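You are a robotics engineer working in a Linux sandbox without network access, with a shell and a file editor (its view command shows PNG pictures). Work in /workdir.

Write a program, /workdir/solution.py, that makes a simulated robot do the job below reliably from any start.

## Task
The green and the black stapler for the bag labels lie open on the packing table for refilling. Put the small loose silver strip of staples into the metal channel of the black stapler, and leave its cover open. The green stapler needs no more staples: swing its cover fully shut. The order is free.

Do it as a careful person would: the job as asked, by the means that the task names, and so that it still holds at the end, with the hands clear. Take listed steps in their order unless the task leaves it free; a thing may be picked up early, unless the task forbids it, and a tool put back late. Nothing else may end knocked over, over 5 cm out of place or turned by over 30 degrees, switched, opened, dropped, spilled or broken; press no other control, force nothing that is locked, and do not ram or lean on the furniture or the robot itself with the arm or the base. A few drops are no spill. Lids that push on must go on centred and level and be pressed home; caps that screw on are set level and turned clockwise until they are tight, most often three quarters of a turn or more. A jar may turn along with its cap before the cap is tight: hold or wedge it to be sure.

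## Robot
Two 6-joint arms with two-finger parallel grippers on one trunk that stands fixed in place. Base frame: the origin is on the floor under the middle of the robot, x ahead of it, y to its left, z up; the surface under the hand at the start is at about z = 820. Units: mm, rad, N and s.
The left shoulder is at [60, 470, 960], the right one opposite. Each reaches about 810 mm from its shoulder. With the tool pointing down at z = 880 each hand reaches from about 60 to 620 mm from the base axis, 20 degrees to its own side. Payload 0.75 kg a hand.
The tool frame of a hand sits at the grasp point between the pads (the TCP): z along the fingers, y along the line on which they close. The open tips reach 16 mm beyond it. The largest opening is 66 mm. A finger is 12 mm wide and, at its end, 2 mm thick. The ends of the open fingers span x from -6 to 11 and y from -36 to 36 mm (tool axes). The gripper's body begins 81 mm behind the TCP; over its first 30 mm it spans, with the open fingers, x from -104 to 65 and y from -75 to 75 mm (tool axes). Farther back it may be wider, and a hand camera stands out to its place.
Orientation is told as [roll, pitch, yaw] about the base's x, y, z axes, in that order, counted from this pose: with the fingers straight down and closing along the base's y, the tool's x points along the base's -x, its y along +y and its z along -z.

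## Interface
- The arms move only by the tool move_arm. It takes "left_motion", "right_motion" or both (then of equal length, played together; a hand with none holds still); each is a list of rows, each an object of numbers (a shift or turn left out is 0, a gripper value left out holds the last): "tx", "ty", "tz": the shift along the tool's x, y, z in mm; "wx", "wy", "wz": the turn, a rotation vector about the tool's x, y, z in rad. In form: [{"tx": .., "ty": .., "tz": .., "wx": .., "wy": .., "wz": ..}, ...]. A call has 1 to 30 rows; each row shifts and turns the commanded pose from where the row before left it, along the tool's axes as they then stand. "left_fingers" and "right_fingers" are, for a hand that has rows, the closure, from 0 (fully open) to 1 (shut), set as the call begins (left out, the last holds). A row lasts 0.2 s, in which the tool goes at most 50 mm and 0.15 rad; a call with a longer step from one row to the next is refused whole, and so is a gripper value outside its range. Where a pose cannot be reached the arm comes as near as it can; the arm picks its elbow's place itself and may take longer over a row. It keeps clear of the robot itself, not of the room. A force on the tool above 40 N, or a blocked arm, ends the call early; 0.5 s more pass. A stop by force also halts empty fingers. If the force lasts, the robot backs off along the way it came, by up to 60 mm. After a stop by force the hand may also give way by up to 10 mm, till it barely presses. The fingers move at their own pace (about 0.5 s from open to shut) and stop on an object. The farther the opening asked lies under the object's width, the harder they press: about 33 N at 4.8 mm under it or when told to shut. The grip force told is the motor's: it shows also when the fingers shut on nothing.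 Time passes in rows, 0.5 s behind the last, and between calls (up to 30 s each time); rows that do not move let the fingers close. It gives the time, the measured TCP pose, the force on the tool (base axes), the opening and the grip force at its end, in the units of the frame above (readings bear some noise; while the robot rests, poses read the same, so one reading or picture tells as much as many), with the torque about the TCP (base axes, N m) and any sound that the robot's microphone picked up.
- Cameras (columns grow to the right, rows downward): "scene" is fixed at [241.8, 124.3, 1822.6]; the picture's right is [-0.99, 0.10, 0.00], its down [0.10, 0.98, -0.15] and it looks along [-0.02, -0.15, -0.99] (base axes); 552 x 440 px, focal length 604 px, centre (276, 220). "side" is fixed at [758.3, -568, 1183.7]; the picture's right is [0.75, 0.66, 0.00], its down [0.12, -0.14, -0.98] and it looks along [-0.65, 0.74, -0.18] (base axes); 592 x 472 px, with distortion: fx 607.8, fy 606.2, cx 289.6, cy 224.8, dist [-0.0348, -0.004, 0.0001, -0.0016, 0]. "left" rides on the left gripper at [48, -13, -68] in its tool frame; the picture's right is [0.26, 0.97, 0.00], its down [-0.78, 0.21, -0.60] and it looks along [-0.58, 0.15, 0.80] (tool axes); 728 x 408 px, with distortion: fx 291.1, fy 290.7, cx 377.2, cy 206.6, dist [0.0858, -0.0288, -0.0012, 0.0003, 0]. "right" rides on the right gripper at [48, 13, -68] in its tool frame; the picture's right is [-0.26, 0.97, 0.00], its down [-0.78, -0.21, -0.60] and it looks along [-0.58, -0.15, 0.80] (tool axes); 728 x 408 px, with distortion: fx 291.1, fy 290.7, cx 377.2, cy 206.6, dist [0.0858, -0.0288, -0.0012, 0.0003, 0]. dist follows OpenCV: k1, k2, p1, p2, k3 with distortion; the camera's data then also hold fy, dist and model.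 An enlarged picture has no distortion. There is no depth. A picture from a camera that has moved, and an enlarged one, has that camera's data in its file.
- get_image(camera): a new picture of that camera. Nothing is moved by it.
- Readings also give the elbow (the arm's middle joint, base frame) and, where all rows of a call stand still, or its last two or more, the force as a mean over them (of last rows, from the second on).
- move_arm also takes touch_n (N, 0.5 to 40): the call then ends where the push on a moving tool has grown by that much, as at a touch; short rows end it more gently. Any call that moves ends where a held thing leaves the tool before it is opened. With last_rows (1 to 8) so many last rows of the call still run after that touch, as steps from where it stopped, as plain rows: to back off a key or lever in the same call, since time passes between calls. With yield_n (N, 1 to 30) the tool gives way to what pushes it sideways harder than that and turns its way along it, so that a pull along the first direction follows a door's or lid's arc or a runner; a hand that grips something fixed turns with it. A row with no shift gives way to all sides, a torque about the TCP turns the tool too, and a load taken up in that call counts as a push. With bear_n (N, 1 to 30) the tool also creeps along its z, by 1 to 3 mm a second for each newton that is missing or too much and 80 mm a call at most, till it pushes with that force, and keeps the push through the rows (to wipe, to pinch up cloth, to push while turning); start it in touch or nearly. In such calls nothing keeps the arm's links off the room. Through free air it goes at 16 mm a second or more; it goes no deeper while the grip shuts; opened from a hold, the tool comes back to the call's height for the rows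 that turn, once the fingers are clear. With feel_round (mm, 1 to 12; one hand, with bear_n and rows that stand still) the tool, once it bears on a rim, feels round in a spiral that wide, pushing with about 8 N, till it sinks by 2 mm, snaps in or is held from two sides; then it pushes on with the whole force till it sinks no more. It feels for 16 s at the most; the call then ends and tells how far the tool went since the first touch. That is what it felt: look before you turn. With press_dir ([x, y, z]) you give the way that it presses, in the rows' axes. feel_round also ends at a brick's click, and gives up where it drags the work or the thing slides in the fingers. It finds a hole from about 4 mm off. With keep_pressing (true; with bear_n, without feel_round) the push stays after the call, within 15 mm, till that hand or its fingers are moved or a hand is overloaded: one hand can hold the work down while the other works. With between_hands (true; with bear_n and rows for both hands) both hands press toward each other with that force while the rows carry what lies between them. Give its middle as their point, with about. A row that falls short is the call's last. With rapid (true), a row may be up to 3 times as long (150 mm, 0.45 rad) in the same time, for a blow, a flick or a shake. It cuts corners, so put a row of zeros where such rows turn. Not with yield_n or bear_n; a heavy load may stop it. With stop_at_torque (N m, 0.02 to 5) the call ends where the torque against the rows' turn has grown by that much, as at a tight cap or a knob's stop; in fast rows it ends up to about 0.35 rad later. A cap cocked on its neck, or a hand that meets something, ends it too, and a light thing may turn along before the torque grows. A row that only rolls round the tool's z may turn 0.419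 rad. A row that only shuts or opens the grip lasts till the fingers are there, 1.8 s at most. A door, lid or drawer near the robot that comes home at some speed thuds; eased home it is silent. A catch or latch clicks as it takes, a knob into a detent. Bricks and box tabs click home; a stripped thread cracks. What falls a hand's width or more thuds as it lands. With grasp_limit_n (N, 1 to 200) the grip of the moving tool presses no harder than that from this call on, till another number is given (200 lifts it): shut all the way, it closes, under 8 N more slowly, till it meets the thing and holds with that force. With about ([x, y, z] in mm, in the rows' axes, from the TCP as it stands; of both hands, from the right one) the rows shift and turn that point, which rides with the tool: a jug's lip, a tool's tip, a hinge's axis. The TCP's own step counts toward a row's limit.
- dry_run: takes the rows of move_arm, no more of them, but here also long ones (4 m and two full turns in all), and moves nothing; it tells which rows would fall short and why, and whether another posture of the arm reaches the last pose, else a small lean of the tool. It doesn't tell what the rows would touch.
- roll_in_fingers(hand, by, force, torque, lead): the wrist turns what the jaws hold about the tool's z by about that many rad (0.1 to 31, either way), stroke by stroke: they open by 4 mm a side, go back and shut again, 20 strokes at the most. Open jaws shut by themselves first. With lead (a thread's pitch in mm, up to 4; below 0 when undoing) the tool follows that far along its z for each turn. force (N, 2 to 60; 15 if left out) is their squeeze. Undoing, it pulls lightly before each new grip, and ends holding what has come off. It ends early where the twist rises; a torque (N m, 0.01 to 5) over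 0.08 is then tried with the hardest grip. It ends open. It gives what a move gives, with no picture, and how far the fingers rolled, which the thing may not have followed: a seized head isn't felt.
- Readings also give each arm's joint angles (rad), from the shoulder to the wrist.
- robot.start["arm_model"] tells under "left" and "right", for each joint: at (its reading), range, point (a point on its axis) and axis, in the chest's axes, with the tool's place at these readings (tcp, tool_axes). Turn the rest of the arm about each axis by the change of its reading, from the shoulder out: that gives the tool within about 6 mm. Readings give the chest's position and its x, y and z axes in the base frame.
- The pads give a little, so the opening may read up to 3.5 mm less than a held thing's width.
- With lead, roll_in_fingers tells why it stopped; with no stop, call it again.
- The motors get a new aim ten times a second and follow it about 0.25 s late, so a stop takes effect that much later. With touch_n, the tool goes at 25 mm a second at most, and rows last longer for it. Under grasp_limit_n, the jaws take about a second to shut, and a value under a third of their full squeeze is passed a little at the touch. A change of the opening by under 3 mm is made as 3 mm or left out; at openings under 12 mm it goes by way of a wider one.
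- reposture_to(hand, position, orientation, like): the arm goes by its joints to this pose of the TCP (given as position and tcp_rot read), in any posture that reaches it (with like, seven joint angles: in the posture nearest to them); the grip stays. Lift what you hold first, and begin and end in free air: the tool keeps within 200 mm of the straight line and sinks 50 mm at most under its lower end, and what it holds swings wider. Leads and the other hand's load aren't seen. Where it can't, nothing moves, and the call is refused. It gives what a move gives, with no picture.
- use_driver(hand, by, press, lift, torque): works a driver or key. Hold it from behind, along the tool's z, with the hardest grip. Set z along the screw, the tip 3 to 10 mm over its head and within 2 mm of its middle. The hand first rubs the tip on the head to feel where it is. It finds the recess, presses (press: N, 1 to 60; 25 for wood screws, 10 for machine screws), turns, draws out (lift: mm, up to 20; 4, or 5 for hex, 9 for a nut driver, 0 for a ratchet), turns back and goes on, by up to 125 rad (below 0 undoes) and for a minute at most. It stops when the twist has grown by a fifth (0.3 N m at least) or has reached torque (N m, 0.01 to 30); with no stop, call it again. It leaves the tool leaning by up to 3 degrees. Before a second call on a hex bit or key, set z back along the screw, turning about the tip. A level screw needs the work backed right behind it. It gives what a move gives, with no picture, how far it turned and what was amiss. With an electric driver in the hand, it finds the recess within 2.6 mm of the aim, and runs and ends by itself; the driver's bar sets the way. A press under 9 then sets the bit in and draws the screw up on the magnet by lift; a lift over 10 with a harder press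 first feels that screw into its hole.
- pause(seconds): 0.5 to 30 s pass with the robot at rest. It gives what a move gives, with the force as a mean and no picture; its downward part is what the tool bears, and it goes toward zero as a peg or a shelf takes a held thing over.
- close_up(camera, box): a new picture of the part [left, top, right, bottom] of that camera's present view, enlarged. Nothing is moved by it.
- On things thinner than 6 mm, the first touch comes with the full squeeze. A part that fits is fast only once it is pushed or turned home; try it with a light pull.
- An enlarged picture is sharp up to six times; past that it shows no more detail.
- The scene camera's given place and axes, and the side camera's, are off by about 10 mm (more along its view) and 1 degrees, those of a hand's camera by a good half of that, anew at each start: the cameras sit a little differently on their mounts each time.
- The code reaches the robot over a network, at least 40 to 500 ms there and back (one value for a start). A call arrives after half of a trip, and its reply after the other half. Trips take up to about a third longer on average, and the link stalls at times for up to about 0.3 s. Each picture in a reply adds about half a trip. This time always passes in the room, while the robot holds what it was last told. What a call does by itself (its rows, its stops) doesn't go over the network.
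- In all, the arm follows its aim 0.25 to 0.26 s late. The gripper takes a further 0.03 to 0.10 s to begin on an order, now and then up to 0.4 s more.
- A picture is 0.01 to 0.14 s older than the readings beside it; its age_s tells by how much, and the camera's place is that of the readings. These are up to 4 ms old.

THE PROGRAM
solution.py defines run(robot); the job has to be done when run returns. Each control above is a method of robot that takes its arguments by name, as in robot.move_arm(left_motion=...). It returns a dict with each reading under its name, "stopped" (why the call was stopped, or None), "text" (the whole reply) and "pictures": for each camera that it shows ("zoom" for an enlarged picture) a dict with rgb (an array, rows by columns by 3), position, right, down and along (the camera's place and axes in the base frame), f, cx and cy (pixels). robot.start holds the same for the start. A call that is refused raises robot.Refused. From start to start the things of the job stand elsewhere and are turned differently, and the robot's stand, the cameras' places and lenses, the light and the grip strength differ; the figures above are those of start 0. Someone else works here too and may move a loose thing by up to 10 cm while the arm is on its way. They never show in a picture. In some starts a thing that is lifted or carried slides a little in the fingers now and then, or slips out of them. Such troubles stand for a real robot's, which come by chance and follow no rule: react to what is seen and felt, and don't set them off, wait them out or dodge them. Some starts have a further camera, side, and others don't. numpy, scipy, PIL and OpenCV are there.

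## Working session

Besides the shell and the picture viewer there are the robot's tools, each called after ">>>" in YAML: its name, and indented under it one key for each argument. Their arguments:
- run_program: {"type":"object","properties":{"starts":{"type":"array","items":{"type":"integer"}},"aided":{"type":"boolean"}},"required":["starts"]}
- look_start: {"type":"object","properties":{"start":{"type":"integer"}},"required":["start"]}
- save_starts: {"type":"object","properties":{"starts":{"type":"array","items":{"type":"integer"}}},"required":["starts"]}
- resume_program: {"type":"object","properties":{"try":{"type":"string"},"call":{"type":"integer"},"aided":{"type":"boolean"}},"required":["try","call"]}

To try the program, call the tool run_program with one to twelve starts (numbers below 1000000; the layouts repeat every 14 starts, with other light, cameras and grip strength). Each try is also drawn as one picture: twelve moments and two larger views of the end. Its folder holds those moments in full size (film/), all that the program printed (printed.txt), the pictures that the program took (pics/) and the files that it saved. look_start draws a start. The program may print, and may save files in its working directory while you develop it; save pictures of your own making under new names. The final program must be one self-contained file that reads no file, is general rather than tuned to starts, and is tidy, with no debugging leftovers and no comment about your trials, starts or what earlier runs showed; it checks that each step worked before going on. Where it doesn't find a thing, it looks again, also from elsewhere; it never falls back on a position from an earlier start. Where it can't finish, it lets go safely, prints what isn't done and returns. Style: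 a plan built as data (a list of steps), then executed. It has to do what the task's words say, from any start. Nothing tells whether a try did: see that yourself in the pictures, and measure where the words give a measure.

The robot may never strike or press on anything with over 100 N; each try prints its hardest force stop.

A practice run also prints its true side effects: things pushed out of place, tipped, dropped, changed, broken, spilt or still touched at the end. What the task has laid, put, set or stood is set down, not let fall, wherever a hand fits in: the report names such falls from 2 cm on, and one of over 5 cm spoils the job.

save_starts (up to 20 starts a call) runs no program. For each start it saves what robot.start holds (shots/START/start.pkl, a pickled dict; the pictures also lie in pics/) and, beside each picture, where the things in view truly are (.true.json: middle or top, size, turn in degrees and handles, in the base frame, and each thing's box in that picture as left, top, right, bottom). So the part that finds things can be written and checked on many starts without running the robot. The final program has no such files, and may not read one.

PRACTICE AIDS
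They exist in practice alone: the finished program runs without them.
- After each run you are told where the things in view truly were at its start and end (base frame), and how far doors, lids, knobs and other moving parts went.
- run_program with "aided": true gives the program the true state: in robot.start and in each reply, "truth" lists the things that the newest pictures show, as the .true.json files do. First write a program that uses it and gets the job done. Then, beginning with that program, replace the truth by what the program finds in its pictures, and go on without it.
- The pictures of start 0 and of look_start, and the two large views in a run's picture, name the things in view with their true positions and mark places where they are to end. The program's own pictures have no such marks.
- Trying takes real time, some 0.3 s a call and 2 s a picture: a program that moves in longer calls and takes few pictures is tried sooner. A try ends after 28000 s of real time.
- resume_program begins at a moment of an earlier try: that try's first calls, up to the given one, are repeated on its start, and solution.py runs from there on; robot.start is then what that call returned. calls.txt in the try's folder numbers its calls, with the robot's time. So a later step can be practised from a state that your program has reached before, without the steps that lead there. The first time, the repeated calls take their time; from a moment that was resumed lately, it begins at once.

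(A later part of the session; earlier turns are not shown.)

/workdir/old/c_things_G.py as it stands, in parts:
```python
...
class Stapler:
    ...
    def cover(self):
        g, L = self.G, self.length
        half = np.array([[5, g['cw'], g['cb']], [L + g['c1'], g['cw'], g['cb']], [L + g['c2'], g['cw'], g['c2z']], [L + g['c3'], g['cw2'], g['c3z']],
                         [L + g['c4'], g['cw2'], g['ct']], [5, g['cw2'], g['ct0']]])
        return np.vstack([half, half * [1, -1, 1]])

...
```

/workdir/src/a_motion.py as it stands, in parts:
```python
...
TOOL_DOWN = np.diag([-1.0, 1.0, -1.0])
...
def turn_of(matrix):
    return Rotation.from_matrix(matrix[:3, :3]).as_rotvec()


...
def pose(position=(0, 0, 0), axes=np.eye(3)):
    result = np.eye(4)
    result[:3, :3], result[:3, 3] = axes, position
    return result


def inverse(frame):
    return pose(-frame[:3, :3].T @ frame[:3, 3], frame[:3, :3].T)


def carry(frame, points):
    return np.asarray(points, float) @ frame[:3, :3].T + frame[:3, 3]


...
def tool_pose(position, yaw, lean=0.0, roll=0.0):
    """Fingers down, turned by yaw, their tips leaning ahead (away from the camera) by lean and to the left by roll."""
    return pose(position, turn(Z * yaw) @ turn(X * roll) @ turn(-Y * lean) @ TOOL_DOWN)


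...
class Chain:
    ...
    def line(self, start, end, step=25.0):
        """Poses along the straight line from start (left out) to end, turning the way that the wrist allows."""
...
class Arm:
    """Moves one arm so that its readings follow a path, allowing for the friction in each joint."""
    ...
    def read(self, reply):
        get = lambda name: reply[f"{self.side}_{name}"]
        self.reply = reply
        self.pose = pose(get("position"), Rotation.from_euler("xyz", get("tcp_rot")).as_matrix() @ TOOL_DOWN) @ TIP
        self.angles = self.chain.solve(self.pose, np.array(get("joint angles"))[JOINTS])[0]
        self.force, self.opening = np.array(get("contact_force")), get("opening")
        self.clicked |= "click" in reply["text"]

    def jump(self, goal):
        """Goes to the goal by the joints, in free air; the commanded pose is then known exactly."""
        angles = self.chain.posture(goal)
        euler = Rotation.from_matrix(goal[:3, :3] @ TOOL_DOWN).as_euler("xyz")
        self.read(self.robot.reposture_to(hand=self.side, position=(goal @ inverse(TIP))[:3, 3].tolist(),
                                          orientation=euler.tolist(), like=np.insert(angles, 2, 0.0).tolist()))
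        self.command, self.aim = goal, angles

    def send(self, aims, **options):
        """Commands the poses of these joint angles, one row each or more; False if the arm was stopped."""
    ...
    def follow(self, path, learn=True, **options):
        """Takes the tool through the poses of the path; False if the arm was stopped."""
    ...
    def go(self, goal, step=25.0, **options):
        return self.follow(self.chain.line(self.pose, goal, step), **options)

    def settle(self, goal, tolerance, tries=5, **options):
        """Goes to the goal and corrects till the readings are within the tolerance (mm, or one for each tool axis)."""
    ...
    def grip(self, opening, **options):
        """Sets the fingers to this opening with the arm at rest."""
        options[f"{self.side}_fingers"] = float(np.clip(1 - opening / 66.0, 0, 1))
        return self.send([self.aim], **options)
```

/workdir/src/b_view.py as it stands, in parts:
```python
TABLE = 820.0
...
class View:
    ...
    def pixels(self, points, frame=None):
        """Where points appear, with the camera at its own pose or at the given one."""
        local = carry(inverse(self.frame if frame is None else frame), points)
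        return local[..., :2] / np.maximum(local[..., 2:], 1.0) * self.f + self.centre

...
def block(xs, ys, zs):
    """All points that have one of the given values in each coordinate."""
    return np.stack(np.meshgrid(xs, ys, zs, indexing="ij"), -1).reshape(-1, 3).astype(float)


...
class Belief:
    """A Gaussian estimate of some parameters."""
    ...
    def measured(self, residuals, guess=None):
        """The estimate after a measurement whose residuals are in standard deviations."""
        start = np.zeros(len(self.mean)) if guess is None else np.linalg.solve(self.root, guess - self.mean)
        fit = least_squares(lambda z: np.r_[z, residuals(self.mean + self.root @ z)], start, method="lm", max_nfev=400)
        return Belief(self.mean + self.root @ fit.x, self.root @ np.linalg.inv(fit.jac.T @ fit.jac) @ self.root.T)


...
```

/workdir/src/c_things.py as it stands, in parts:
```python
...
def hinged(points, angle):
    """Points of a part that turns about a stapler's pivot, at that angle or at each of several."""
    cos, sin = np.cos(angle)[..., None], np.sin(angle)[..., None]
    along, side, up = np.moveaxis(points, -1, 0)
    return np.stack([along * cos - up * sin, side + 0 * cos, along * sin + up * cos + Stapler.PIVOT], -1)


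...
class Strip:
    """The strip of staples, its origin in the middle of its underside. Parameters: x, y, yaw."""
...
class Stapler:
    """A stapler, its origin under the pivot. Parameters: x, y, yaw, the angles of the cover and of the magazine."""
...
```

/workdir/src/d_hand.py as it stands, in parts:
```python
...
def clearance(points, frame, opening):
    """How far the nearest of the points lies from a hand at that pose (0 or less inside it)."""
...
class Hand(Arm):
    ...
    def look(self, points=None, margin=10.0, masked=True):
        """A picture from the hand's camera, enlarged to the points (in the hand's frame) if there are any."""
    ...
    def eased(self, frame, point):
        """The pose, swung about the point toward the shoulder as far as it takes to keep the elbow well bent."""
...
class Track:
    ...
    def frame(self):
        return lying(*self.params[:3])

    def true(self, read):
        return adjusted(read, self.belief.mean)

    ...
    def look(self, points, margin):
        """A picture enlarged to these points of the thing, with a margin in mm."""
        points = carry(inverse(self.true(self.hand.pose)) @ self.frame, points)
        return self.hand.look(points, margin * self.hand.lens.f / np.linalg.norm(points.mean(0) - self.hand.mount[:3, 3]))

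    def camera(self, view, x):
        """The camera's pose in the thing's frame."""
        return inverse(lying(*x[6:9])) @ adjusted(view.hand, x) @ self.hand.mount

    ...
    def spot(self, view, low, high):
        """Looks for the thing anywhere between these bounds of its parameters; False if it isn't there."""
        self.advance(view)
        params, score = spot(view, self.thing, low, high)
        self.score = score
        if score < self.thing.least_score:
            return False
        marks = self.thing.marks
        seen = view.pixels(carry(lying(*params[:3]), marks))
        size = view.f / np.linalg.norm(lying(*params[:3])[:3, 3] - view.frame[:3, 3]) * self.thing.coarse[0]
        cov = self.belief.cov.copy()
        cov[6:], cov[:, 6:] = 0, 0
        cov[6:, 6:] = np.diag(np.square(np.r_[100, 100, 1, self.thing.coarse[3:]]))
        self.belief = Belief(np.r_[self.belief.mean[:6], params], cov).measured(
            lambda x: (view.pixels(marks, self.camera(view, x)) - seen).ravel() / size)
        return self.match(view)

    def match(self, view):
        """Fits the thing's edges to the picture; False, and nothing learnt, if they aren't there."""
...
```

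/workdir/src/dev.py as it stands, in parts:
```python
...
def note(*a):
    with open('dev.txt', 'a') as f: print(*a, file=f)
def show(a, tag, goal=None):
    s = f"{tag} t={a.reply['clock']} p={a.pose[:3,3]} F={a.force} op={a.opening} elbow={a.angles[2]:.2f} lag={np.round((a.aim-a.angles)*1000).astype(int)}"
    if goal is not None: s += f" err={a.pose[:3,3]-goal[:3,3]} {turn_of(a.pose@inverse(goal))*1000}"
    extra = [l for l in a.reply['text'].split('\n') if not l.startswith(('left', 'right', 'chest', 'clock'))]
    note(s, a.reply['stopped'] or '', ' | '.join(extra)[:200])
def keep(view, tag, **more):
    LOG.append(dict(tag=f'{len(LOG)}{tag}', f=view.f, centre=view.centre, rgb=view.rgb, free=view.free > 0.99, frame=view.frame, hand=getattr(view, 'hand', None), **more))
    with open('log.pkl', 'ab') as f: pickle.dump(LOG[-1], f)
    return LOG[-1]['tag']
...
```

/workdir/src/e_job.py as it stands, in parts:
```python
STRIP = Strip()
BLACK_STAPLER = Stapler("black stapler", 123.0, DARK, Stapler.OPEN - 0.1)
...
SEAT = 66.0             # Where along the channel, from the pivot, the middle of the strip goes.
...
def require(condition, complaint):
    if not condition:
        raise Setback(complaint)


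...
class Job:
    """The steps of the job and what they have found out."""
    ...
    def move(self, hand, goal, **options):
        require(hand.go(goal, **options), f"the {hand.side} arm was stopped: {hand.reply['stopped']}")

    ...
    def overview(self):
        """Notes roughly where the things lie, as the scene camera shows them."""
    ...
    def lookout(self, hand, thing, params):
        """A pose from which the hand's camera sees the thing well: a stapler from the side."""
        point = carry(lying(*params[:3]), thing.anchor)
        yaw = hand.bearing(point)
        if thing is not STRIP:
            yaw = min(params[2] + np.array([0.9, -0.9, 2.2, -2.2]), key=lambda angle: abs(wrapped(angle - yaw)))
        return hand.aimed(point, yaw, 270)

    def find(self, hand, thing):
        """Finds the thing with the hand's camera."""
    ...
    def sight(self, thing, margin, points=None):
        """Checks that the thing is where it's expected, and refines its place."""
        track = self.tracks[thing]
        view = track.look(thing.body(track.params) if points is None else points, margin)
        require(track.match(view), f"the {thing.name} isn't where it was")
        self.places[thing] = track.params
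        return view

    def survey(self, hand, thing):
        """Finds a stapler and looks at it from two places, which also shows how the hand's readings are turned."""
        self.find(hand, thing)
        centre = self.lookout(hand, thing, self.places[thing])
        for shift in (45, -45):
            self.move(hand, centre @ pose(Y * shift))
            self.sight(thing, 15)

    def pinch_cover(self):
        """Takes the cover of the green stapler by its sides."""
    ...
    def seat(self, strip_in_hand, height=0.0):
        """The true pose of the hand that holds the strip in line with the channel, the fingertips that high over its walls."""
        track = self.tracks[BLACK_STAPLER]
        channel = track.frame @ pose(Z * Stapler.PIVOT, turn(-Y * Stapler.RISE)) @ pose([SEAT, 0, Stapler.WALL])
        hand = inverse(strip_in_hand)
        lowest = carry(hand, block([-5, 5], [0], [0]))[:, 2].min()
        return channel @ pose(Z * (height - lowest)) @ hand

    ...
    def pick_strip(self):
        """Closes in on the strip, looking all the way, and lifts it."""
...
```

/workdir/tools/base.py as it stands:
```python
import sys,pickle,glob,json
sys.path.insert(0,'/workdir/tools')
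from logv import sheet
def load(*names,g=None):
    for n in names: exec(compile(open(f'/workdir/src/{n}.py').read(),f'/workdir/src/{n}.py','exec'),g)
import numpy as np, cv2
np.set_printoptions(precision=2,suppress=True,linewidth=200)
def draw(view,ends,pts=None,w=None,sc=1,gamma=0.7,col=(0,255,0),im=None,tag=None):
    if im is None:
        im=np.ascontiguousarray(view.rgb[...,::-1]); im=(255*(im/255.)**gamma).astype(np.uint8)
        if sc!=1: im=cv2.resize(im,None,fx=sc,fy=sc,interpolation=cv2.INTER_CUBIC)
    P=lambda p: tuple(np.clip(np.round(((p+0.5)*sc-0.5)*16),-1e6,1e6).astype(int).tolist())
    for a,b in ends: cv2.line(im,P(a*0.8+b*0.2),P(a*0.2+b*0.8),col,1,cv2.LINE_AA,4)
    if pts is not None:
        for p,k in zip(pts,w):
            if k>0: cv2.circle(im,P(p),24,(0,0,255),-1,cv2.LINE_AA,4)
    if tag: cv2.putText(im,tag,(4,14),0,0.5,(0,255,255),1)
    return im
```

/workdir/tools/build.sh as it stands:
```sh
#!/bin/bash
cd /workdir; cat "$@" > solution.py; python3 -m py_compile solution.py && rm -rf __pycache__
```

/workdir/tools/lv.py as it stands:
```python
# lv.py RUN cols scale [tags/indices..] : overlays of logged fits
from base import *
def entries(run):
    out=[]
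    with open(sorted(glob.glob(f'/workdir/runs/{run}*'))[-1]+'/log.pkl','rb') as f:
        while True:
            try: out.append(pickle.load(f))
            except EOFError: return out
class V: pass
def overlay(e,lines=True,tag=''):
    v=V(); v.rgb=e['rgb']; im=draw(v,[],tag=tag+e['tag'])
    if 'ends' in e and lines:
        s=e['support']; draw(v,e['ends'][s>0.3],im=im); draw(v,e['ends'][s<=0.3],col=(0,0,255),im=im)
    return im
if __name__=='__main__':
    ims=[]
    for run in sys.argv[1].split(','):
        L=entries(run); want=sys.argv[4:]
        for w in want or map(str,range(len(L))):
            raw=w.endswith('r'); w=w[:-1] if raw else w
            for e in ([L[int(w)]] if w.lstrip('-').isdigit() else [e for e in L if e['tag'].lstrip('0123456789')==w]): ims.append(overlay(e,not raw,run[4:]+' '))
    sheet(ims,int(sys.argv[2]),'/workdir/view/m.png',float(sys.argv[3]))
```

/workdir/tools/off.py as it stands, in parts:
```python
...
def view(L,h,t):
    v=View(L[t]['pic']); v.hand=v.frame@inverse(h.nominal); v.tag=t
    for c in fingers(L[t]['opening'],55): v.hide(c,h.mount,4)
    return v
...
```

View /workdir/view/m.png

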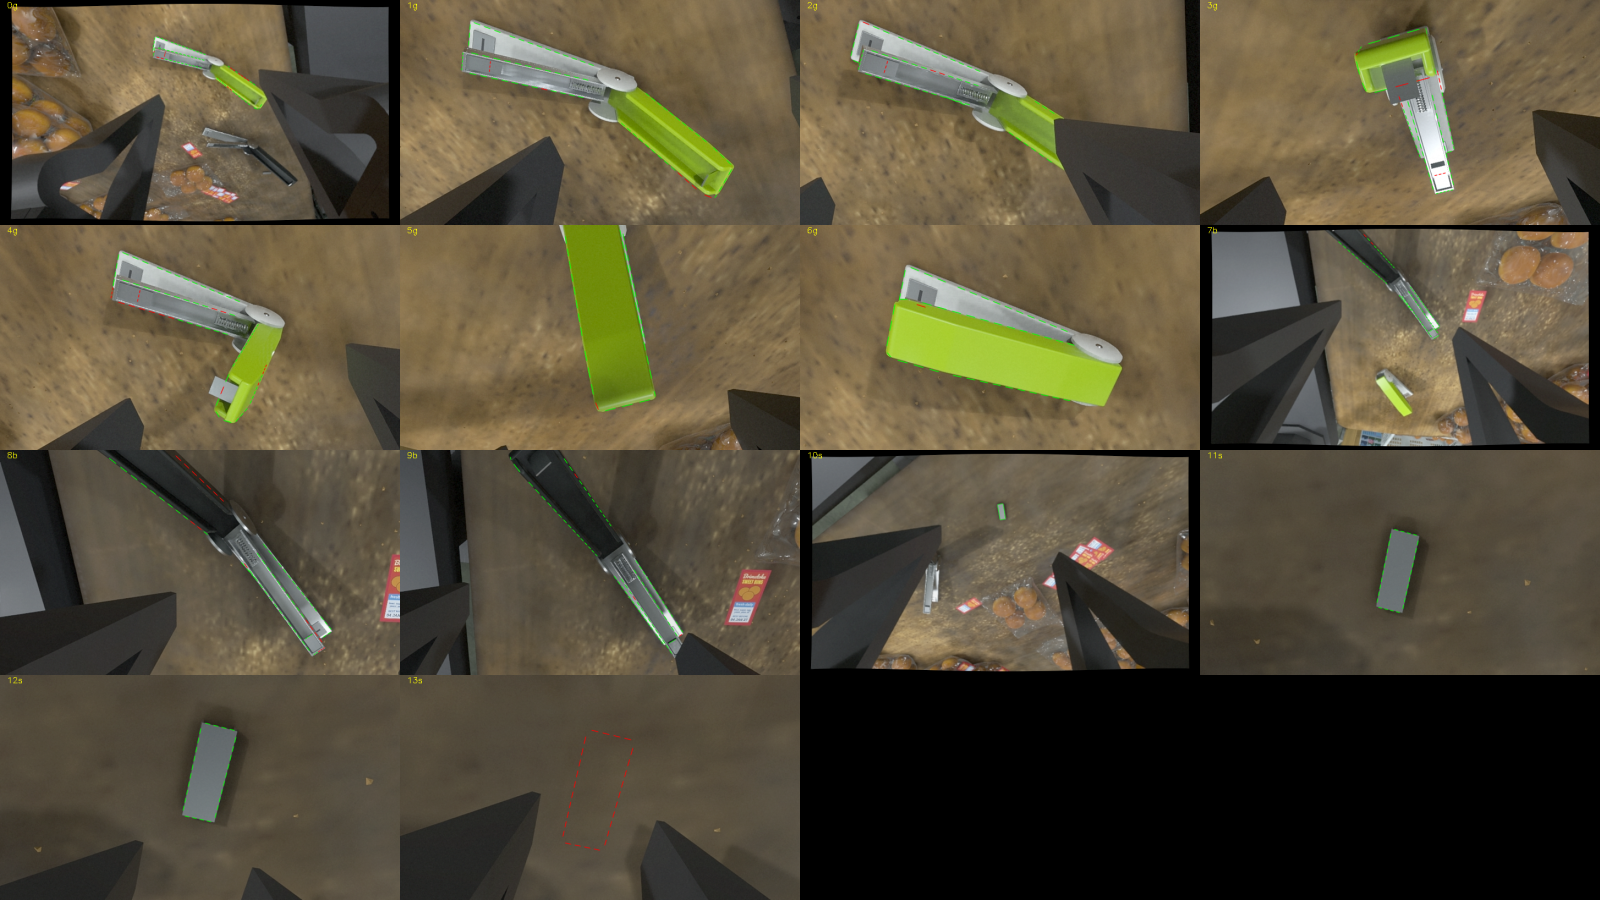

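```bash
cd /workdir && python3 - <<'EOF'
p='src/d_hand.py'; s=open(p).read()
s=s.replace('''        cov[6:, 6:] = np.diag(np.square(np.r_[100, 100, 1, self.thing.coarse[3:]]))
        self.belief = Belief(np.r_[self.belief.mean[:6], params], cov).measured(
            lambda x: (view.pixels(marks, self.camera(view, x)) - seen).ravel() / size)
        return self.match(view)
''','''        cov[6:, 6:] = np.diag(np.square(np.r_[100, 100, 1, 2 * self.thing.coarse[3:]]))
        self.belief = rough = Belief(np.r_[self.belief.mean[:6], params], cov).measured(
            lambda x: (view.pixels(marks, self.camera(view, x)) - seen).ravel() / size)
        found = self.match(view)
        self.belief = Belief((self.belief.mean + rough.mean) / 2, rough.cov)
        return found
''')
open(p,'w').write(s)
p='src/e_job.py'; s=open(p).read()
s=s.replace("np.array([0.9, -0.9, 2.2, -2.2])","np.array([1.7, -1.7])")
s=s.replace('''        for shift in (45, -45):
            self.move(hand, centre @ pose(Y * shift))
            self.sight(thing, 15)
''','''        for shift in (45, -45):
            self.move(hand, centre @ pose(Y * shift))
            self.sight(thing, 15)
        self.anchor = None
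''').replace("        self.anchor = None\n","")
s+='''
    def channel(self, first, last):
        """The corners of that stretch of the channel, in the black stapler's frame."""
        return hinged(block([first, last], [-7, 7], [Stapler.WALL]), Stapler.RISE)

    def inspect_channel(self):
        """Looks into the channel from where the hand will bring the strip."""
        hand, track = self.left, self.tracks[BLACK_STAPLER]
        for lean in np.radians([0, 4, 8, 12, 16]):
            held = inverse(tool_pose((0, 0, 0), 0.0, lean))
            if hand.chain.ease(track.read(self.seat(held))) > 1.0:
                break
        for height, margin in ((90, 20), (45, 12), (18, 8)):
            goal = self.seat(held, height)
            self.move(hand, hand.eased(track.read(goal), goal[:3, 3] - Z * height))
            self.sight(BLACK_STAPLER, margin, self.channel(5, 116))

    def route(self, goal):
        """A low path for the left hand to a true pose near the black stapler, around its cover."""
        hand, track = self.left, self.tracks[BLACK_STAPLER]
        body = carry(track.frame, BLACK_STAPLER.body(track.params))
        start = track.true(hand.pose)
        start[2, 3] = goal[2, 3]
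        detours = [[]] + [[(along, side * apart) for along, apart in stops] for side in (1, -1) for stops in (
            [(SEAT, 50)], [(20, 90)], [(-30, 130)], [(-90, 140), (40, 70)], [(-210, 130), (-40, 130), (SEAT, 50)])]
        options = []
        for detour in detours:
            points = [carry(track.frame, [*stop, goal[2, 3] - TABLE]) for stop in detour]
            for late in range(len(points) + 1):
                stops = [start] + [pose(point, (start if k < late else goal)[:3, :3]) for k, point in enumerate(points)] + [goal]
                path = [start] + [frame for a, b in zip(stops, stops[1:]) for frame in hand.chain.line(a, b, 15)]
                room = min(clearance(body, frame, 10) + max(0, 70 - np.linalg.norm(frame[:3, 3] - goal[:3, 3])) / 4 for frame in path)
                ease = min(hand.chain.ease(track.read(frame)) for frame in path[::3])
                options.append((max(30 - room, 0) + 40 * max(0.9 - ease, 0) + 0.05 * len(path), len(options), path))
        return [track.read(frame) for frame in min(options)[2]]

    def carry_strip(self):
        hand, track = self.left, self.tracks[BLACK_STAPLER]
        require(hand.follow(self.route(self.seat(self.held, 14))), "the hand met something on its way to the channel")
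        self.sight(BLACK_STAPLER, 8, self.channel(5, 116))

    def insert_strip(self):
        hand, track = self.left, self.tracks[BLACK_STAPLER]
        for height in (14, 8, 5, 5, 0):
            require(hand.settle(track.read(self.seat(self.held, height)), [1.5, 0.25, 0.6]), "the hand met something at the channel")
            self.sight(BLACK_STAPLER, 4, self.channel(25, SEAT + 10))
            keep(hand.look(carry(self.held,Strip.corners),6),'held',mount=hand.mount,held=self.held,opening=hand.opening,post=track.belief.mean.copy())
        hand.grip(20)
        self.held = None
        keep(hand.look(carry(pose(),Strip.corners),10),'rel',mount=hand.mount,opening=hand.opening,post=track.belief.mean.copy())
        self.move(hand, hand.pose @ pose(-Z * 30))
        hand.grip(66)
        self.sight(BLACK_STAPLER, 8, self.channel(5, 116))
'''
open(p,'w').write(s)
EOF
cat > src/t_job.py <<'EOF'
def run(robot):
    global VERBOSE
    J=Job(robot)
    J.overview()
    J.survey(J.left,BLACK_STAPLER); J.inspect_channel()
    for k in range(3):
      try:
        J.find(J.left,STRIP); J.pick_strip(); show(J.left,'picked'); note(J.held[:3,3],np.degrees(turn_of(J.held@pose(axes=TOOL_DOWN))))
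        keep(J.left.look(carry(J.held,Strip.corners),15),'held',mount=J.left.mount,held=J.held,opening=J.left.opening)
        VERBOSE=True
        J.carry_strip(); J.insert_strip(); break
      except Setback as e:
        print('setback',e); J.left.grip(30)
EOF
tools/build.sh src/a_motion.py src/b_view.py src/c_things.py src/d_hand.py src/e_job.py src/dev.py src/t_job.py
```

```text
(no output)
```

>>> run_program:
  starts: [2]

```text
start 2: the program ran to its end; ended at 108 s after 108 calls; force stops 0; side effects: none; picture: runs/012_start2/film.png
truly, at the start (base frame, mm): staple strip middle [319.0, 237.0, 822.0], turned -21.0 degrees; black stapler staple channel top [382.0, 28.0, 848.0], turned -45.0 degrees; green stapler cover middle [300.0, -120.0, 865.0], turned to 125.0 degrees (shut 4.0, open 125.0); black stapler cover middle [295.0, 115.0, 872.0], turned to 125.0 degrees (shut 4.0, open 125.0); green stapler magazine middle [365.0, -185.0, 843.0], turned to 14.0 degrees (shut 14.0, open 0.0); black stapler magazine middle [372.0, 38.0, 845.0], turned to 14.0 degrees (shut 14.0, open 0.0); green stapler middle [362.0, -182.0, 835.0], turned -45.0 degrees; black stapler middle [369.0, 41.0, 835.0], turned -45.0 degrees; paper label middle [482.0, 48.0, 820.0], its own corners [[470.0, 16.0, 820.0], [500.0, 19.0, 820.0], [494.0, 80.0, 820.0], [464.0, 77.0, 820.0]], 100% lying open; sweet bun middle [514.0, 131.0, 839.0]; sweet bun middle [513.0, 188.0, 838.0]; sweet bun middle [571.0, 129.0, 839.0]; open film bag middle [571.0, 158.0, 835.0]; sweet bun middle [571.0, 187.0, 839.0]; staple drawer middle [412.0, 80.0, 725.0], slid to 0.0 (shut 0.0, open 300.0); labelled bun bag middle [588.0, -322.0, 856.0], turned -120.0 degrees
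truly, at the end (base frame, mm): staple strip middle [374.0, 35.0, 849.0], turned -45.0 degrees; black stapler staple channel top [383.0, 26.0, 848.0], turned -45.0 degrees; green stapler cover middle [300.0, -120.0, 865.0], turned to 125.0 degrees (shut 4.0, open 125.0); black stapler magazine middle [374.0, 36.0, 845.0], turned to 14.0 degrees (shut 14.0, open 0.0); black stapler middle [371.0, 38.0, 835.0], turned -45.0 degrees; black stapler cover middle [297.0, 113.0, 872.0], turned to 125.0 degrees (shut 4.0, open 125.0); paper label middle [482.0, 48.0, 820.0], its own corners [[470.0, 16.0, 820.0], [500.0, 19.0, 820.0], [494.0, 80.0, 820.0], [464.0, 77.0, 820.0]], 100% lying open; staple drawer middle [412.0, 80.0, 725.0], slid to 0.0 (shut 0.0, open 300.0); sweet bun middle [514.0, 131.0, 839.0]; sweet bun middle [513.0, 188.0, 838.0]; green stapler middle [362.0, -182.0, 835.0], turned -45.0 degrees; sweet bun middle [571.0, 129.0, 839.0]; green stapler magazine middle [365.0, -185.0, 843.0], turned to 14.0 degrees (shut 14.0, open 0.0); open film bag middle [571.0, 158.0, 835.0]; sweet bun middle [571.0, 187.0, 839.0]; paper label middle [532.0, 262.0, 821.0], its own corners [[498.0, 258.0, 821.0], [514.0, 233.0, 820.0], [566.0, 266.0, 820.0], [550.0, 291.0, 821.0]], 100% lying open
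truly, parts that move: green stapler cover turns from 4 (shut) to 125 (open) degrees: 125 at the start, 125 to 125 on the way, 125 at the end; black stapler cover turns from 4 (shut) to 125 (open) degrees: 125 at the start, 125 to 125 on the way, 125 at the end; green stapler magazine turns from 14 (shut) to 0 (open) degrees: 14 at the start, 14 to 14 on the way, 14 at the end; black stapler magazine turns from 14 (shut) to 0 (open) degrees: 14 at the start, 12.4 to 14 on the way, 14 at the end; staple drawer slides from 0 (shut) to 300 (open) mm: 0 at the start, 0 to 0 on the way, 0 at the end
setback the hand met something on its way to the channel
```

```bash
cd /workdir && cut -c1-230 runs/012_start2/dev.txt | sed 's/ err=.*\] \[.*\] /  /' | cut -c1-200; cd tools && python3 lv.py 012 5 0.45
```

```text
  calibrate True [-1.3  4.3  5.5]
  0b ok 0.83 z1.0 tip=[ -4.9  51.  192.3] d=[15.7 -3.  -2.8] e=[ 0.  -0.1 -2.8] [ 2.7  0.7 -0.1]+-[1.7 1.  3.3] p=[326.1  62.1] [-47.2 142.3  14.1]
  spot black stapler 0.86 
  1b ok 1.00 z2.1 tip=[ 56.5  27.2 196. ] d=[ 16.5 -12.3  -3.9] e=[ 2.1 -3.4 -5.3] [ 3.8 -1.4 -1.5]+-[0.4 0.3 2.2] p=[328.9  72.7] [-48.4 137.3  13.8]
  2b ok 1.00 z2.3 tip=[-30.7  41.3 190.4] d=[ 1.7  5.7 -0.3] e=[ 5.1 -3.4 -5.6] [ 3.6 -1.5 -0.1]+-[0.4 0.2 1.3] p=[328.3  69.8] [-46.2 138.4  13.4]
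  3b ok 0.92 z2.1 tip=[ 43.4  -4.  127. ] d=[-1.7 -4.   5.6] e=[ 1.1 -4.8  0. ] [ 5.5  1.1 -1.5]+-[0.8 0.8 1.3] p=[328.4  70. ] [-46.2 138.3  13.5]
  4b ok 0.81 z1.7 tip=[51.2 -3.6 72.4] d=[-2.4 -2.2 -3.9] e=[-1.8 -4.3 -3.8] [ 3.9 -0.2 -1.4]+-[0.4 0.3 1.2] p=[328.6  70.2] [-45.9 138.1  13.7]
  5b ok 0.83 z1.6 tip=[59.4 -1.  51. ] d=[-0.2 -0.2  0. ] e=[-1.8 -4.  -3.8] [ 3.5 -0.6 -1.3]+-[0.3 0.2 1.2] p=[328.7  70.4] [-45.9 137.8  13.8]
  6s ok 1.00 z1.0 tip=[-38.5   2.4 177. ] d=[ 0.4  0.7 -3.5] e=[-0.   0.  -7.3] [ 3.5 -0.8 -1.3]+-[1.7 1.5 1.7] p=[312.3 226.6] [-22.7]
  spot strip of staples 1.00 
  7s ok 1.00 z3.8 tip=[-12.9   2.5 136.6] d=[-13.9  -5.1  -3.8] e=[-5.1 -1.5 -9.3] [ 2.5 -4.  -1.1]+-[1.7 1.3 1.9] p=[322.3 224.5] [-21.3]
  8s ok 1.00 z3.0 tip=[ 8.6  1.1 57.5] d=[ 4.  -1.1  6.4] e=[-1.9 -3.5 -3. ] [ 2.3 -4.7 -1.6]+-[1.6 1.2 1.9] p=[322.3 225. ] [-21.2]
  9s ok 1.00 z3.2 tip=[ 5.2  1.3 21. ] d=[ 3.6 -0.2  0.4] e=[ 0.3 -4.7 -2.5] [ 2.5 -4.1 -2. ]+-[1.1 0.8 1.9] p=[321.2 225.3] [-21.2]
  10s ok 1.00 z3.4 tip=[1.8 0.8 9.6] d=[ 1.1 -0.2 -0.4] e=[ 0.7 -5.4 -2.9] [ 2.5 -3.6 -2.3]+-[0.9 0.6 1.9] p=[320.7 225.3] [-21.3]
  11s ok 1.00 z3.5 tip=[0.3 0.2 2.1] d=[ 0.4 -0.1  0. ] e=[ 0.6 -5.8 -2.9] [ 2.5 -3.3 -2.5]+-[0.8 0.5 1.9] p=[320.3 225.1] [-21.4]
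picked t=46.7 p=[318.3 230.1 838.5] F=[-2.2  2.4 -8.6] op=8.4 elbow=1.99 lag=[  3 -20 -12 -10  12  11]  
[-1.4  0.7  0.7] [-3.3 -4.7 -0.1]
    mv t=51.9 p=[395.5  72.3 869.3] F=[ 5.  -4.7  0.5] op=0.0 elbow=1.44 lag=[0 0 0 0 0 0]  stopped in row 17 (left hand): the held thing left the tool; the commanded pose is now the measured o
    mv t=54.0 p=[391.9  83.2 910.7] F=[-2.3  1.2 -8.5] op=30.0 elbow=1.42 lag=[ -4 -24 -12   2   5  -1]   
    mv t=55.2 p=[392.   84.9 978.1] F=[-1.2  1.3 -8.4] op=30.0 elbow=1.27 lag=[ -2 -19 -23  -4  15  10]   
    mv t=57.0 p=[ 278.   237.1 1004.4] F=[  8.9 -11.3   2.7] op=30.0 elbow=1.85 lag=[ -6 -10   6  -3  12   4]   
  13s FAIL 0.39 z1.0 tip=[-104.8   82.3  180.4] d=[0. 0. 0.] e=[-0.   0.  -3.8] [ 3.5 -0.6 -1.3]+-[1.6 1.7 1.7] p=[189.3 139.1] [-93.7]
  spot strip of staples 0.63 
    mv t=59.7 p=[ 299.1  521.6 1100.8] F=[ -9.9  -3.4 -11.3] op=30.0 elbow=1.75 lag=[ 15  14 -16 -18   8  19]   
    mv t=63.6 p=[ 350.4  106.3 1004.1] F=[-12.8  16.3  -8.3] op=30.0 elbow=1.19 lag=[ -1  20 -18   4   6  -6]   
  14s ok 1.00 z1.0 tip=[-34.7 -20.  177.9] d=[-0.4  1.7 -2. ] e=[ 0.   0.  -5.9] [ 2.9 -0.4 -1.3]+-[1.6 1.6 1.7] p=[385.5  85.4] [-60.4]
  spot strip of staples 1.00 
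    mv t=66.2 p=[384.3  84.  967.2] F=[-15.2  16.8  -5.2] op=20.4 elbow=1.11 lag=[-5 14 -9  7 -6 -8]   
  15s ok 0.96 z3.9 tip=[ -8.9  -4.4 144.9] d=[-10.3  -2.6   2.7] e=[-1.7 -1.2 -2.2] [-0.2 -1.9 -0.9]+-[1.6 1.7 1.8] p=[392.   77.4] [-59.9]
    mv t=68.0 p=[393.2  78.3 872.8] F=[ 3.  -4.3  6.7] op=20.4 elbow=1.18 lag=[-2 17  2 -2  1  1]   
  16s ok 0.79 z3.0 tip=[ 6.5 -2.7 52.2] d=[ 6.4 -2.9  1.7] e=[-0.3 -7.5 -0.4] [-1.1 -2.3 -1. ]+-[1.2 1.4 1.8] p=[392.6  78.1] [-59.4]
    mv t=69.2 p=[392.5  85.  842. ] F=[ 3.3 -4.5  5.3] op=20.4 elbow=1.23 lag=[-3 18  2  0  1  5]   
  17s ok 1.00 z3.3 tip=[ 3.2 -1.2 24.5] d=[ 2.9 -1.3  3. ] e=[-0.3 -7.4  2.6] [ 0.9 -2.1 -1.5]+-[0.7 1.1 1.8] p=[392.4  81.3] [-59.6]
    mv t=70.3 p=[392.7  89.2 824.9] F=[ 14.1 -16.6  -2.2] op=20.4 elbow=1.29 lag=[ -4 -25  17   7 -15  -4]   
    mv t=71.3 p=[392.6  89.7 822.9] F=[ 14.7 -18.7  -2.5] op=20.4 elbow=1.31 lag=[ -2 -29  12   5  -8  -2]   
    mv t=72.2 p=[393.   89.  827.5] F=[-1.8  3.6 -8.8] op=20.4 elbow=1.30 lag=[  2 -28  -9   3   3   1]   
    mv t=73.2 p=[393.2  88.8 827.2] F=[ 11.8 -13.   -3.7] op=20.4 elbow=1.31 lag=[  3 -24   7   1  -2  -3]   
  18s ok 0.94 z3.4 tip=[1.3 0.8 8.6] d=[ 0.9 -0.6 -1.1] e=[-0.3 -8.   1.5] [ 1.2 -2.  -1.8]+-[0.5 0.8 1.8] p=[392.4  81.8] [-59.6]
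    mv t=74.3 p=[393.2  89.2 820.2] F=[ 0.8 -1.  10.8] op=20.4 elbow=1.32 lag=[-4 17 11  8 -4 -2]   
    mv t=75.1 p=[393.2  89.1 820.3] F=[  8.  -10.3   9.5] op=20.4 elbow=1.32 lag=[-2  9 12  2 -1  0]   
    mv t=75.9 p=[393.1  89.1 820.3] F=[ 5.8 -6.2  6.9] op=20.4 elbow=1.32 lag=[ 2  9 15 -2  3  3]   
    mv t=76.6 p=[393.   89.1 820.4] F=[ 10.5 -10.1   3.7] op=20.4 elbow=1.32 lag=[ 1 -1 15 -1  1 -2]   
    mv t=77.4 p=[393.   89.1 820.4] F=[ 13.5 -16.5   5.7] op=20.4 elbow=1.32 lag=[-1  1 16  2  1 -4]   
  19s ok 0.89 z3.6 tip=[1.3 0.1 2. ] d=[ 0.6 -0.6  0.2] e=[-0.4 -8.9  1.7] [ 1.3 -2.1 -2. ]+-[0.4 0.7 1.8] p=[392.5  81.8] [-59.7]
    mv t=79.9 p=[392.3  89.  835.8] F=[-3.   2.2 -7.4] op=8.4 elbow=1.30 lag=[  0 -31  -1  -3  -4   8]   
picked t=79.9 p=[392.3  89.  835.8] F=[-3.   2.2 -7.4] op=8.4 elbow=1.30 lag=[  0 -31  -1  -3  -4   8]  
[1.1 4.7 2. ] [-0.1  0.1 -0.3]
    mv t=84.8 p=[370.   28.6 866.8] F=[-10.6  15.2   1.2] op=8.4 elbow=1.43 lag=[ 3 13 -9 -1 -7  4]   
  21b ok 0.88 z1.5 tip=[60.5 -3.  43.2] d=[-0.3 -0.2  0.4] e=[-2.1 -3.8 -3.5] [ 3.6 -0.5 -1.4]+-[0.3 0.2 1.2] p=[328.8  70.5] [-45.8 137.7  13.9]
    mv t=86.2 p=[372.2  26.1 871.3] F=[-1.3  1.9 -7.7] op=8.4 elbow=1.42 lag=[  2 -30  -2   8 -10  -3]   
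    mv t=87.1 p=[371.5  26.7 871.2] F=[ 11.9 -17.4  -2. ] op=8.4 elbow=1.43 lag=[ -2 -25   9  14  -4  -8]   
    mv t=88.1 p=[369.7  26.7 867.9] F=[-12.6  15.9  -0.6] op=8.4 elbow=1.43 lag=[ -4  13  -6  11  -2 -10]   
    mv t=89.0 p=[372.4  25.7 873.1] F=[ 5.9 -9.1 -3.9] op=8.4 elbow=1.43 lag=[ -4 -25  -4  10  -2 -10]   
    mv t=90.0 p=[371.2  26.1 871. ] F=[ 1.6 -2.9  5.4] op=8.4 elbow=1.43 lag=[-2 16  5  4  0 -4]   
  22b ok 0.86 z2.2 tip=[62.7 -3.8 46.5] d=[ 0.1 -0.1  0.1] e=[-2.1 -3.9 -3.3] [ 3.6 -0.6 -1.3]+-[0.3 0.2 1.2] p=[328.8  70.5] [-45.8 137.7  13.9]
    mv t=91.3 p=[371.9  26.8 861.6] F=[-1.5  2.5  3.5] op=8.4 elbow=1.43 lag=[ 0 12  3  2 -8  5]   
    mv t=92.2 p=[372.   24.9 863.9] F=[ 5.6 -8.1 -5.3] op=8.4 elbow=1.43 lag=[  0 -26  -2   6  -3  -4]   
    mv t=93.0 p=[372.6  25.2 864.1] F=[ 2.8 -4.8 -4.6] op=8.4 elbow=1.43 lag=[  0 -15  -8   3   6 -10]   
  24b ok 0.87 z2.1 tip=[64.5 -3.7 40.4] d=[-0.4 -0.1 -0.5] e=[-2.4 -3.6 -3.8] [ 3.5 -0.6 -1.3]+-[0.3 0.3 1.2] p=[328.8  70.5] [-45.7 137.7  13.9]
    mv t=94.5 p=[372.   25.7 860.8] F=[-12.2  15.9  -0.7] op=8.4 elbow=1.42 lag=[ 1 12 -7  2  0 -2]   
  26b ok 0.83 z2.1 tip=[63.8 -3.5 37. ] d=[0.3 0.  0.4] e=[-2.1 -3.8 -3.4] [ 3.6 -0.6 -1.3]+-[0.3 0.3 1.2] p=[328.9  70.6] [-45.7 137.6  14. ]
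    mv t=96.0 p=[372.3  25.8 859.4] F=[ 10.6 -13.3   1.3] op=8.4 elbow=1.43 lag=[  1 -14  10   2  -6   1]   
    mv t=97.0 p=[372.9  25.6 860.5] F=[  8.5 -12.9  -4.1] op=8.4 elbow=1.43 lag=[  1 -26   2   9  -3  -8]   
    mv t=97.8 p=[372.3  24.6 861.4] F=[ 6.7 -8.1 -3.8] op=8.4 elbow=1.43 lag=[  0 -20  -8   6   4   3]   
    mv t=98.8 p=[372.5  25.5 861.4] F=[-6.8 10.2 -1.6] op=8.4 elbow=1.43 lag=[ -1   5 -11   3   6   1]   
    mv t=99.5 p=[372.8  26.  861.2] F=[-7.4 10.5  1.1] op=8.4 elbow=1.43 lag=[ -1  14 -11  10   3  -6]   
  28b ok 0.84 z2.1 tip=[64.2 -2.9 37.6] d=[-0.1  0.1 -0.1] e=[-2.1 -3.7 -3.5] [ 3.6 -0.6 -1.3]+-[0.3 0.3 1.2] p=[328.9  70.6] [-45.7 137.6  14. ]
    mv t=100.8 p=[372.9  23.9 857.3] F=[-10.9  15.8   1.8] op=8.4 elbow=1.42 lag=[ -1  16 -10   6  -8   3]   
    mv t=101.6 p=[374.   22.9 857.3] F=[-8.6 10.5  3.1] op=8.4 elbow=1.42 lag=[-2 15 -4  1 -5  1]   
    mv t=102.6 p=[373.8  25.4 854.8] F=[ 2.5 -4.7  5.3] op=8.4 elbow=1.43 lag=[ -2  14   8   9   3 -10]   
    mv t=103.6 p=[374.1  23.9 858. ] F=[-1.6  1.8 -4.2] op=8.4 elbow=1.42 lag=[ -2 -16  -3  10  -7  -7]   
    mv t=104.6 p=[373.2  23.1 856.6] F=[ 11.2 -15.1   0.6] op=8.4 elbow=1.42 lag=[ -2 -13  10   5  -5   3]   
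  30b ok 0.77 z2.0 tip=[66.3 -4.5 33.1] d=[ 0.2 -0.   0. ] e=[-2.  -3.8 -3.5] [ 3.5 -0.5 -1.3]+-[0.3 0.3 1.2] p=[328.9  70.6] [-45.8 137.6  14. ]
    mv t=107.4 p=[367.   31.3 884.5] F=[ 11.9 -16.3  -2.2] op=19.6 elbow=1.44 lag=[ -3 -24   6   4   3  -3]   
  33b ok 0.81 z1.6 tip=[53.7 -2.  59.6] d=[-1.5  1.2 -0.6] e=[-1.9 -1.9 -4.1] [ 3.8 -0.3 -1. ]+-[0.2 0.2 1.2] p=[328.9  70.4] [-45.5 137.6  14. ]
```

View /workdir/view/m.png

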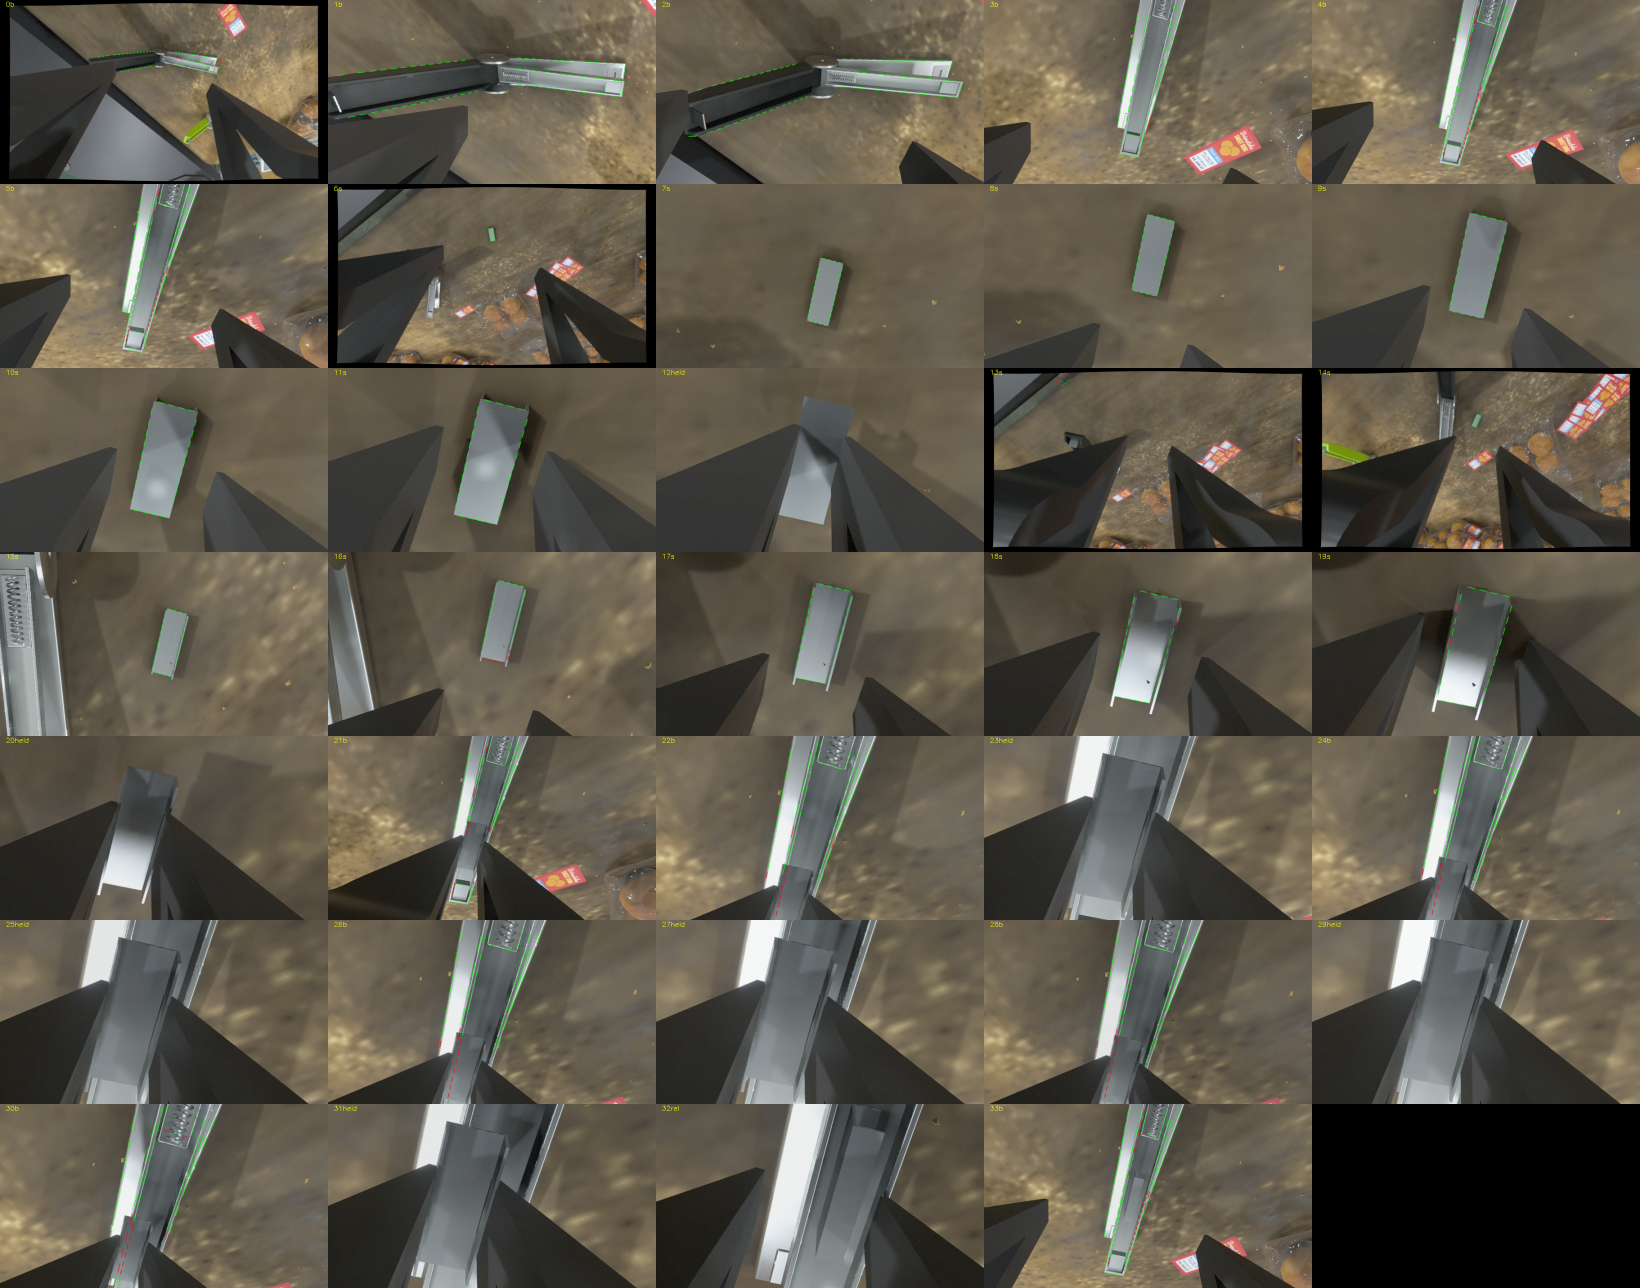

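```bash
cd /workdir
cat > src/t_id.py <<'EOF'
def run(robot):
    import pickle
    A=Arm(robot,'left'); A.jump(tool_pose([400,60,1000],-0.785,0.4)); A.go(tool_pose([400,60,920],-0.785,0.3))
    D=[]
    def st(d,tag,n=1):
        A.send([A.aim+d*k/n for k in range(1,n+1)]); D.append((tag,A.aim.copy(),A.angles.copy(),A.reply['clock'],A.force))
    s=np.array([0.4,1,1,1,1,1])*0.002
    for d,n in((1,14),(-1,34),(1,34)):
        for k in range(n): st(s*d,'stair')
    for k in range(4): st(s*0,'rest')
    for n in (1,1,1,1,4,4,4,4):
        d=-1 if len([x for x in D if x[0].startswith('rev')])%2==0 else 1
        st(np.array([5,25,14,10,10,10])*0.002*d,f'rev{n}',n); st(s*0,'rest')
    pickle.dump(D,open('id.pkl','wb'))
EOF
tools/build.sh src/a_motion.py src/t_id.py
```

```text
(no output)
```

>>> run_program:
  starts: [2]

```text
start 2: the program ran to its end; ended at 85 s after 104 calls; force stops 0; side effects: none; picture: runs/013_start2/film.png
truly, at the start (base frame, mm): staple strip middle [319.0, 237.0, 822.0], turned -21.0 degrees; black stapler staple channel top [382.0, 28.0, 848.0], turned -45.0 degrees; green stapler cover middle [300.0, -120.0, 865.0], turned to 125.0 degrees (shut 4.0, open 125.0); black stapler cover middle [295.0, 115.0, 872.0], turned to 125.0 degrees (shut 4.0, open 125.0); green stapler magazine middle [365.0, -185.0, 843.0], turned to 14.0 degrees (shut 14.0, open 0.0); black stapler magazine middle [372.0, 38.0, 845.0], turned to 14.0 degrees (shut 14.0, open 0.0); green stapler middle [362.0, -182.0, 835.0], turned -45.0 degrees; black stapler middle [369.0, 41.0, 835.0], turned -45.0 degrees; paper label middle [482.0, 48.0, 820.0], its own corners [[470.0, 16.0, 820.0], [500.0, 19.0, 820.0], [494.0, 80.0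, 820.0], [464.0, 77.0, 820.0]], 100% lying open; sweet bun middle [514.0, 131.0, 839.0]; sweet bun middle [513.0, 188.0, 838.0]; sweet bun middle [571.0, 129.0, 839.0]; open film bag middle [571.0, 158.0, 835.0]; sweet bun middle [571.0, 187.0, 839.0]; staple drawer middle [412.0, 80.0, 725.0], slid to 0.0 (shut 0.0, open 300.0); labelled bun bag middle [588.0, -322.0, 856.0], turned -120.0 degrees
truly, at the end (base frame, mm): staple strip middle [319.0, 237.0, 822.0], turned -21.0 degrees; black stapler staple channel top [382.0, 28.0, 848.0], turned -45.0 degrees; green stapler cover middle [300.0, -120.0, 865.0], turned to 125.0 degrees (shut 4.0, open 125.0); black stapler magazine middle [372.0, 38.0, 845.0], turned to 14.0 degrees (shut 14.0, open 0.0); black stapler middle [369.0, 41.0, 835.0], turned -45.0 degrees; black stapler cover middle [295.0, 115.0, 872.0], turned to 125.0 degrees (shut 4.0, open 125.0); paper label middle [482.0, 48.0, 820.0], its own corners [[470.0, 16.0, 820.0], [500.0, 19.0, 820.0], [494.0, 80.0, 820.0], [464.0, 77.0, 820.0]], 100% lying open; sweet bun middle [514.0, 131.0, 839.0]; staple drawer middle [412.0, 80.0, 725.0], slid to 0.0 (shut 0.0, open 300.0); sweet bun middle [513.0, 188.0, 838.0]; sweet bun middle [571.0, 129.0, 839.0]; open film bag middle [571.0, 158.0, 835.0]; sweet bun middle [571.0, 187.0, 839.0]; paper label middle [532.0, 262.0, 821.0], its own corners [[498.0, 258.0, 821.0], [514.0, 233.0, 820.0], [566.0, 266.0, 820.0], [550.0, 291.0, 821.0]], 100% lying open; paper label middle [526.0, 278.0, 821.0], its own corners [[493.0, 270.0, 821.0], [512.0, 247.0, 820.0], [559.0, 286.0, 820.0], [540.0, 309.0, 821.0]], 100% lying open; green stapler middle [362.0, -182.0, 835.0], turned -45.0 degrees
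truly, parts that move: green stapler cover turns from 4 (shut) to 125 (open) degrees: 125 at the start, 125 to 125 on the way, 125 at the end; black stapler cover turns from 4 (shut) to 125 (open) degrees: 125 at the start, 125 to 125 on the way, 125 at the end; green stapler magazine turns from 14 (shut) to 0 (open) degrees: 14 at the start, 14 to 14 on the way, 14 at the end; black stapler magazine turns from 14 (shut) to 0 (open) degrees: 14 at the start, 14 to 14 on the way, 14 at the end; staple drawer slides from 0 (shut) to 300 (open) mm: 0 at the start, 0 to 0 on the way, 0 at the end
```

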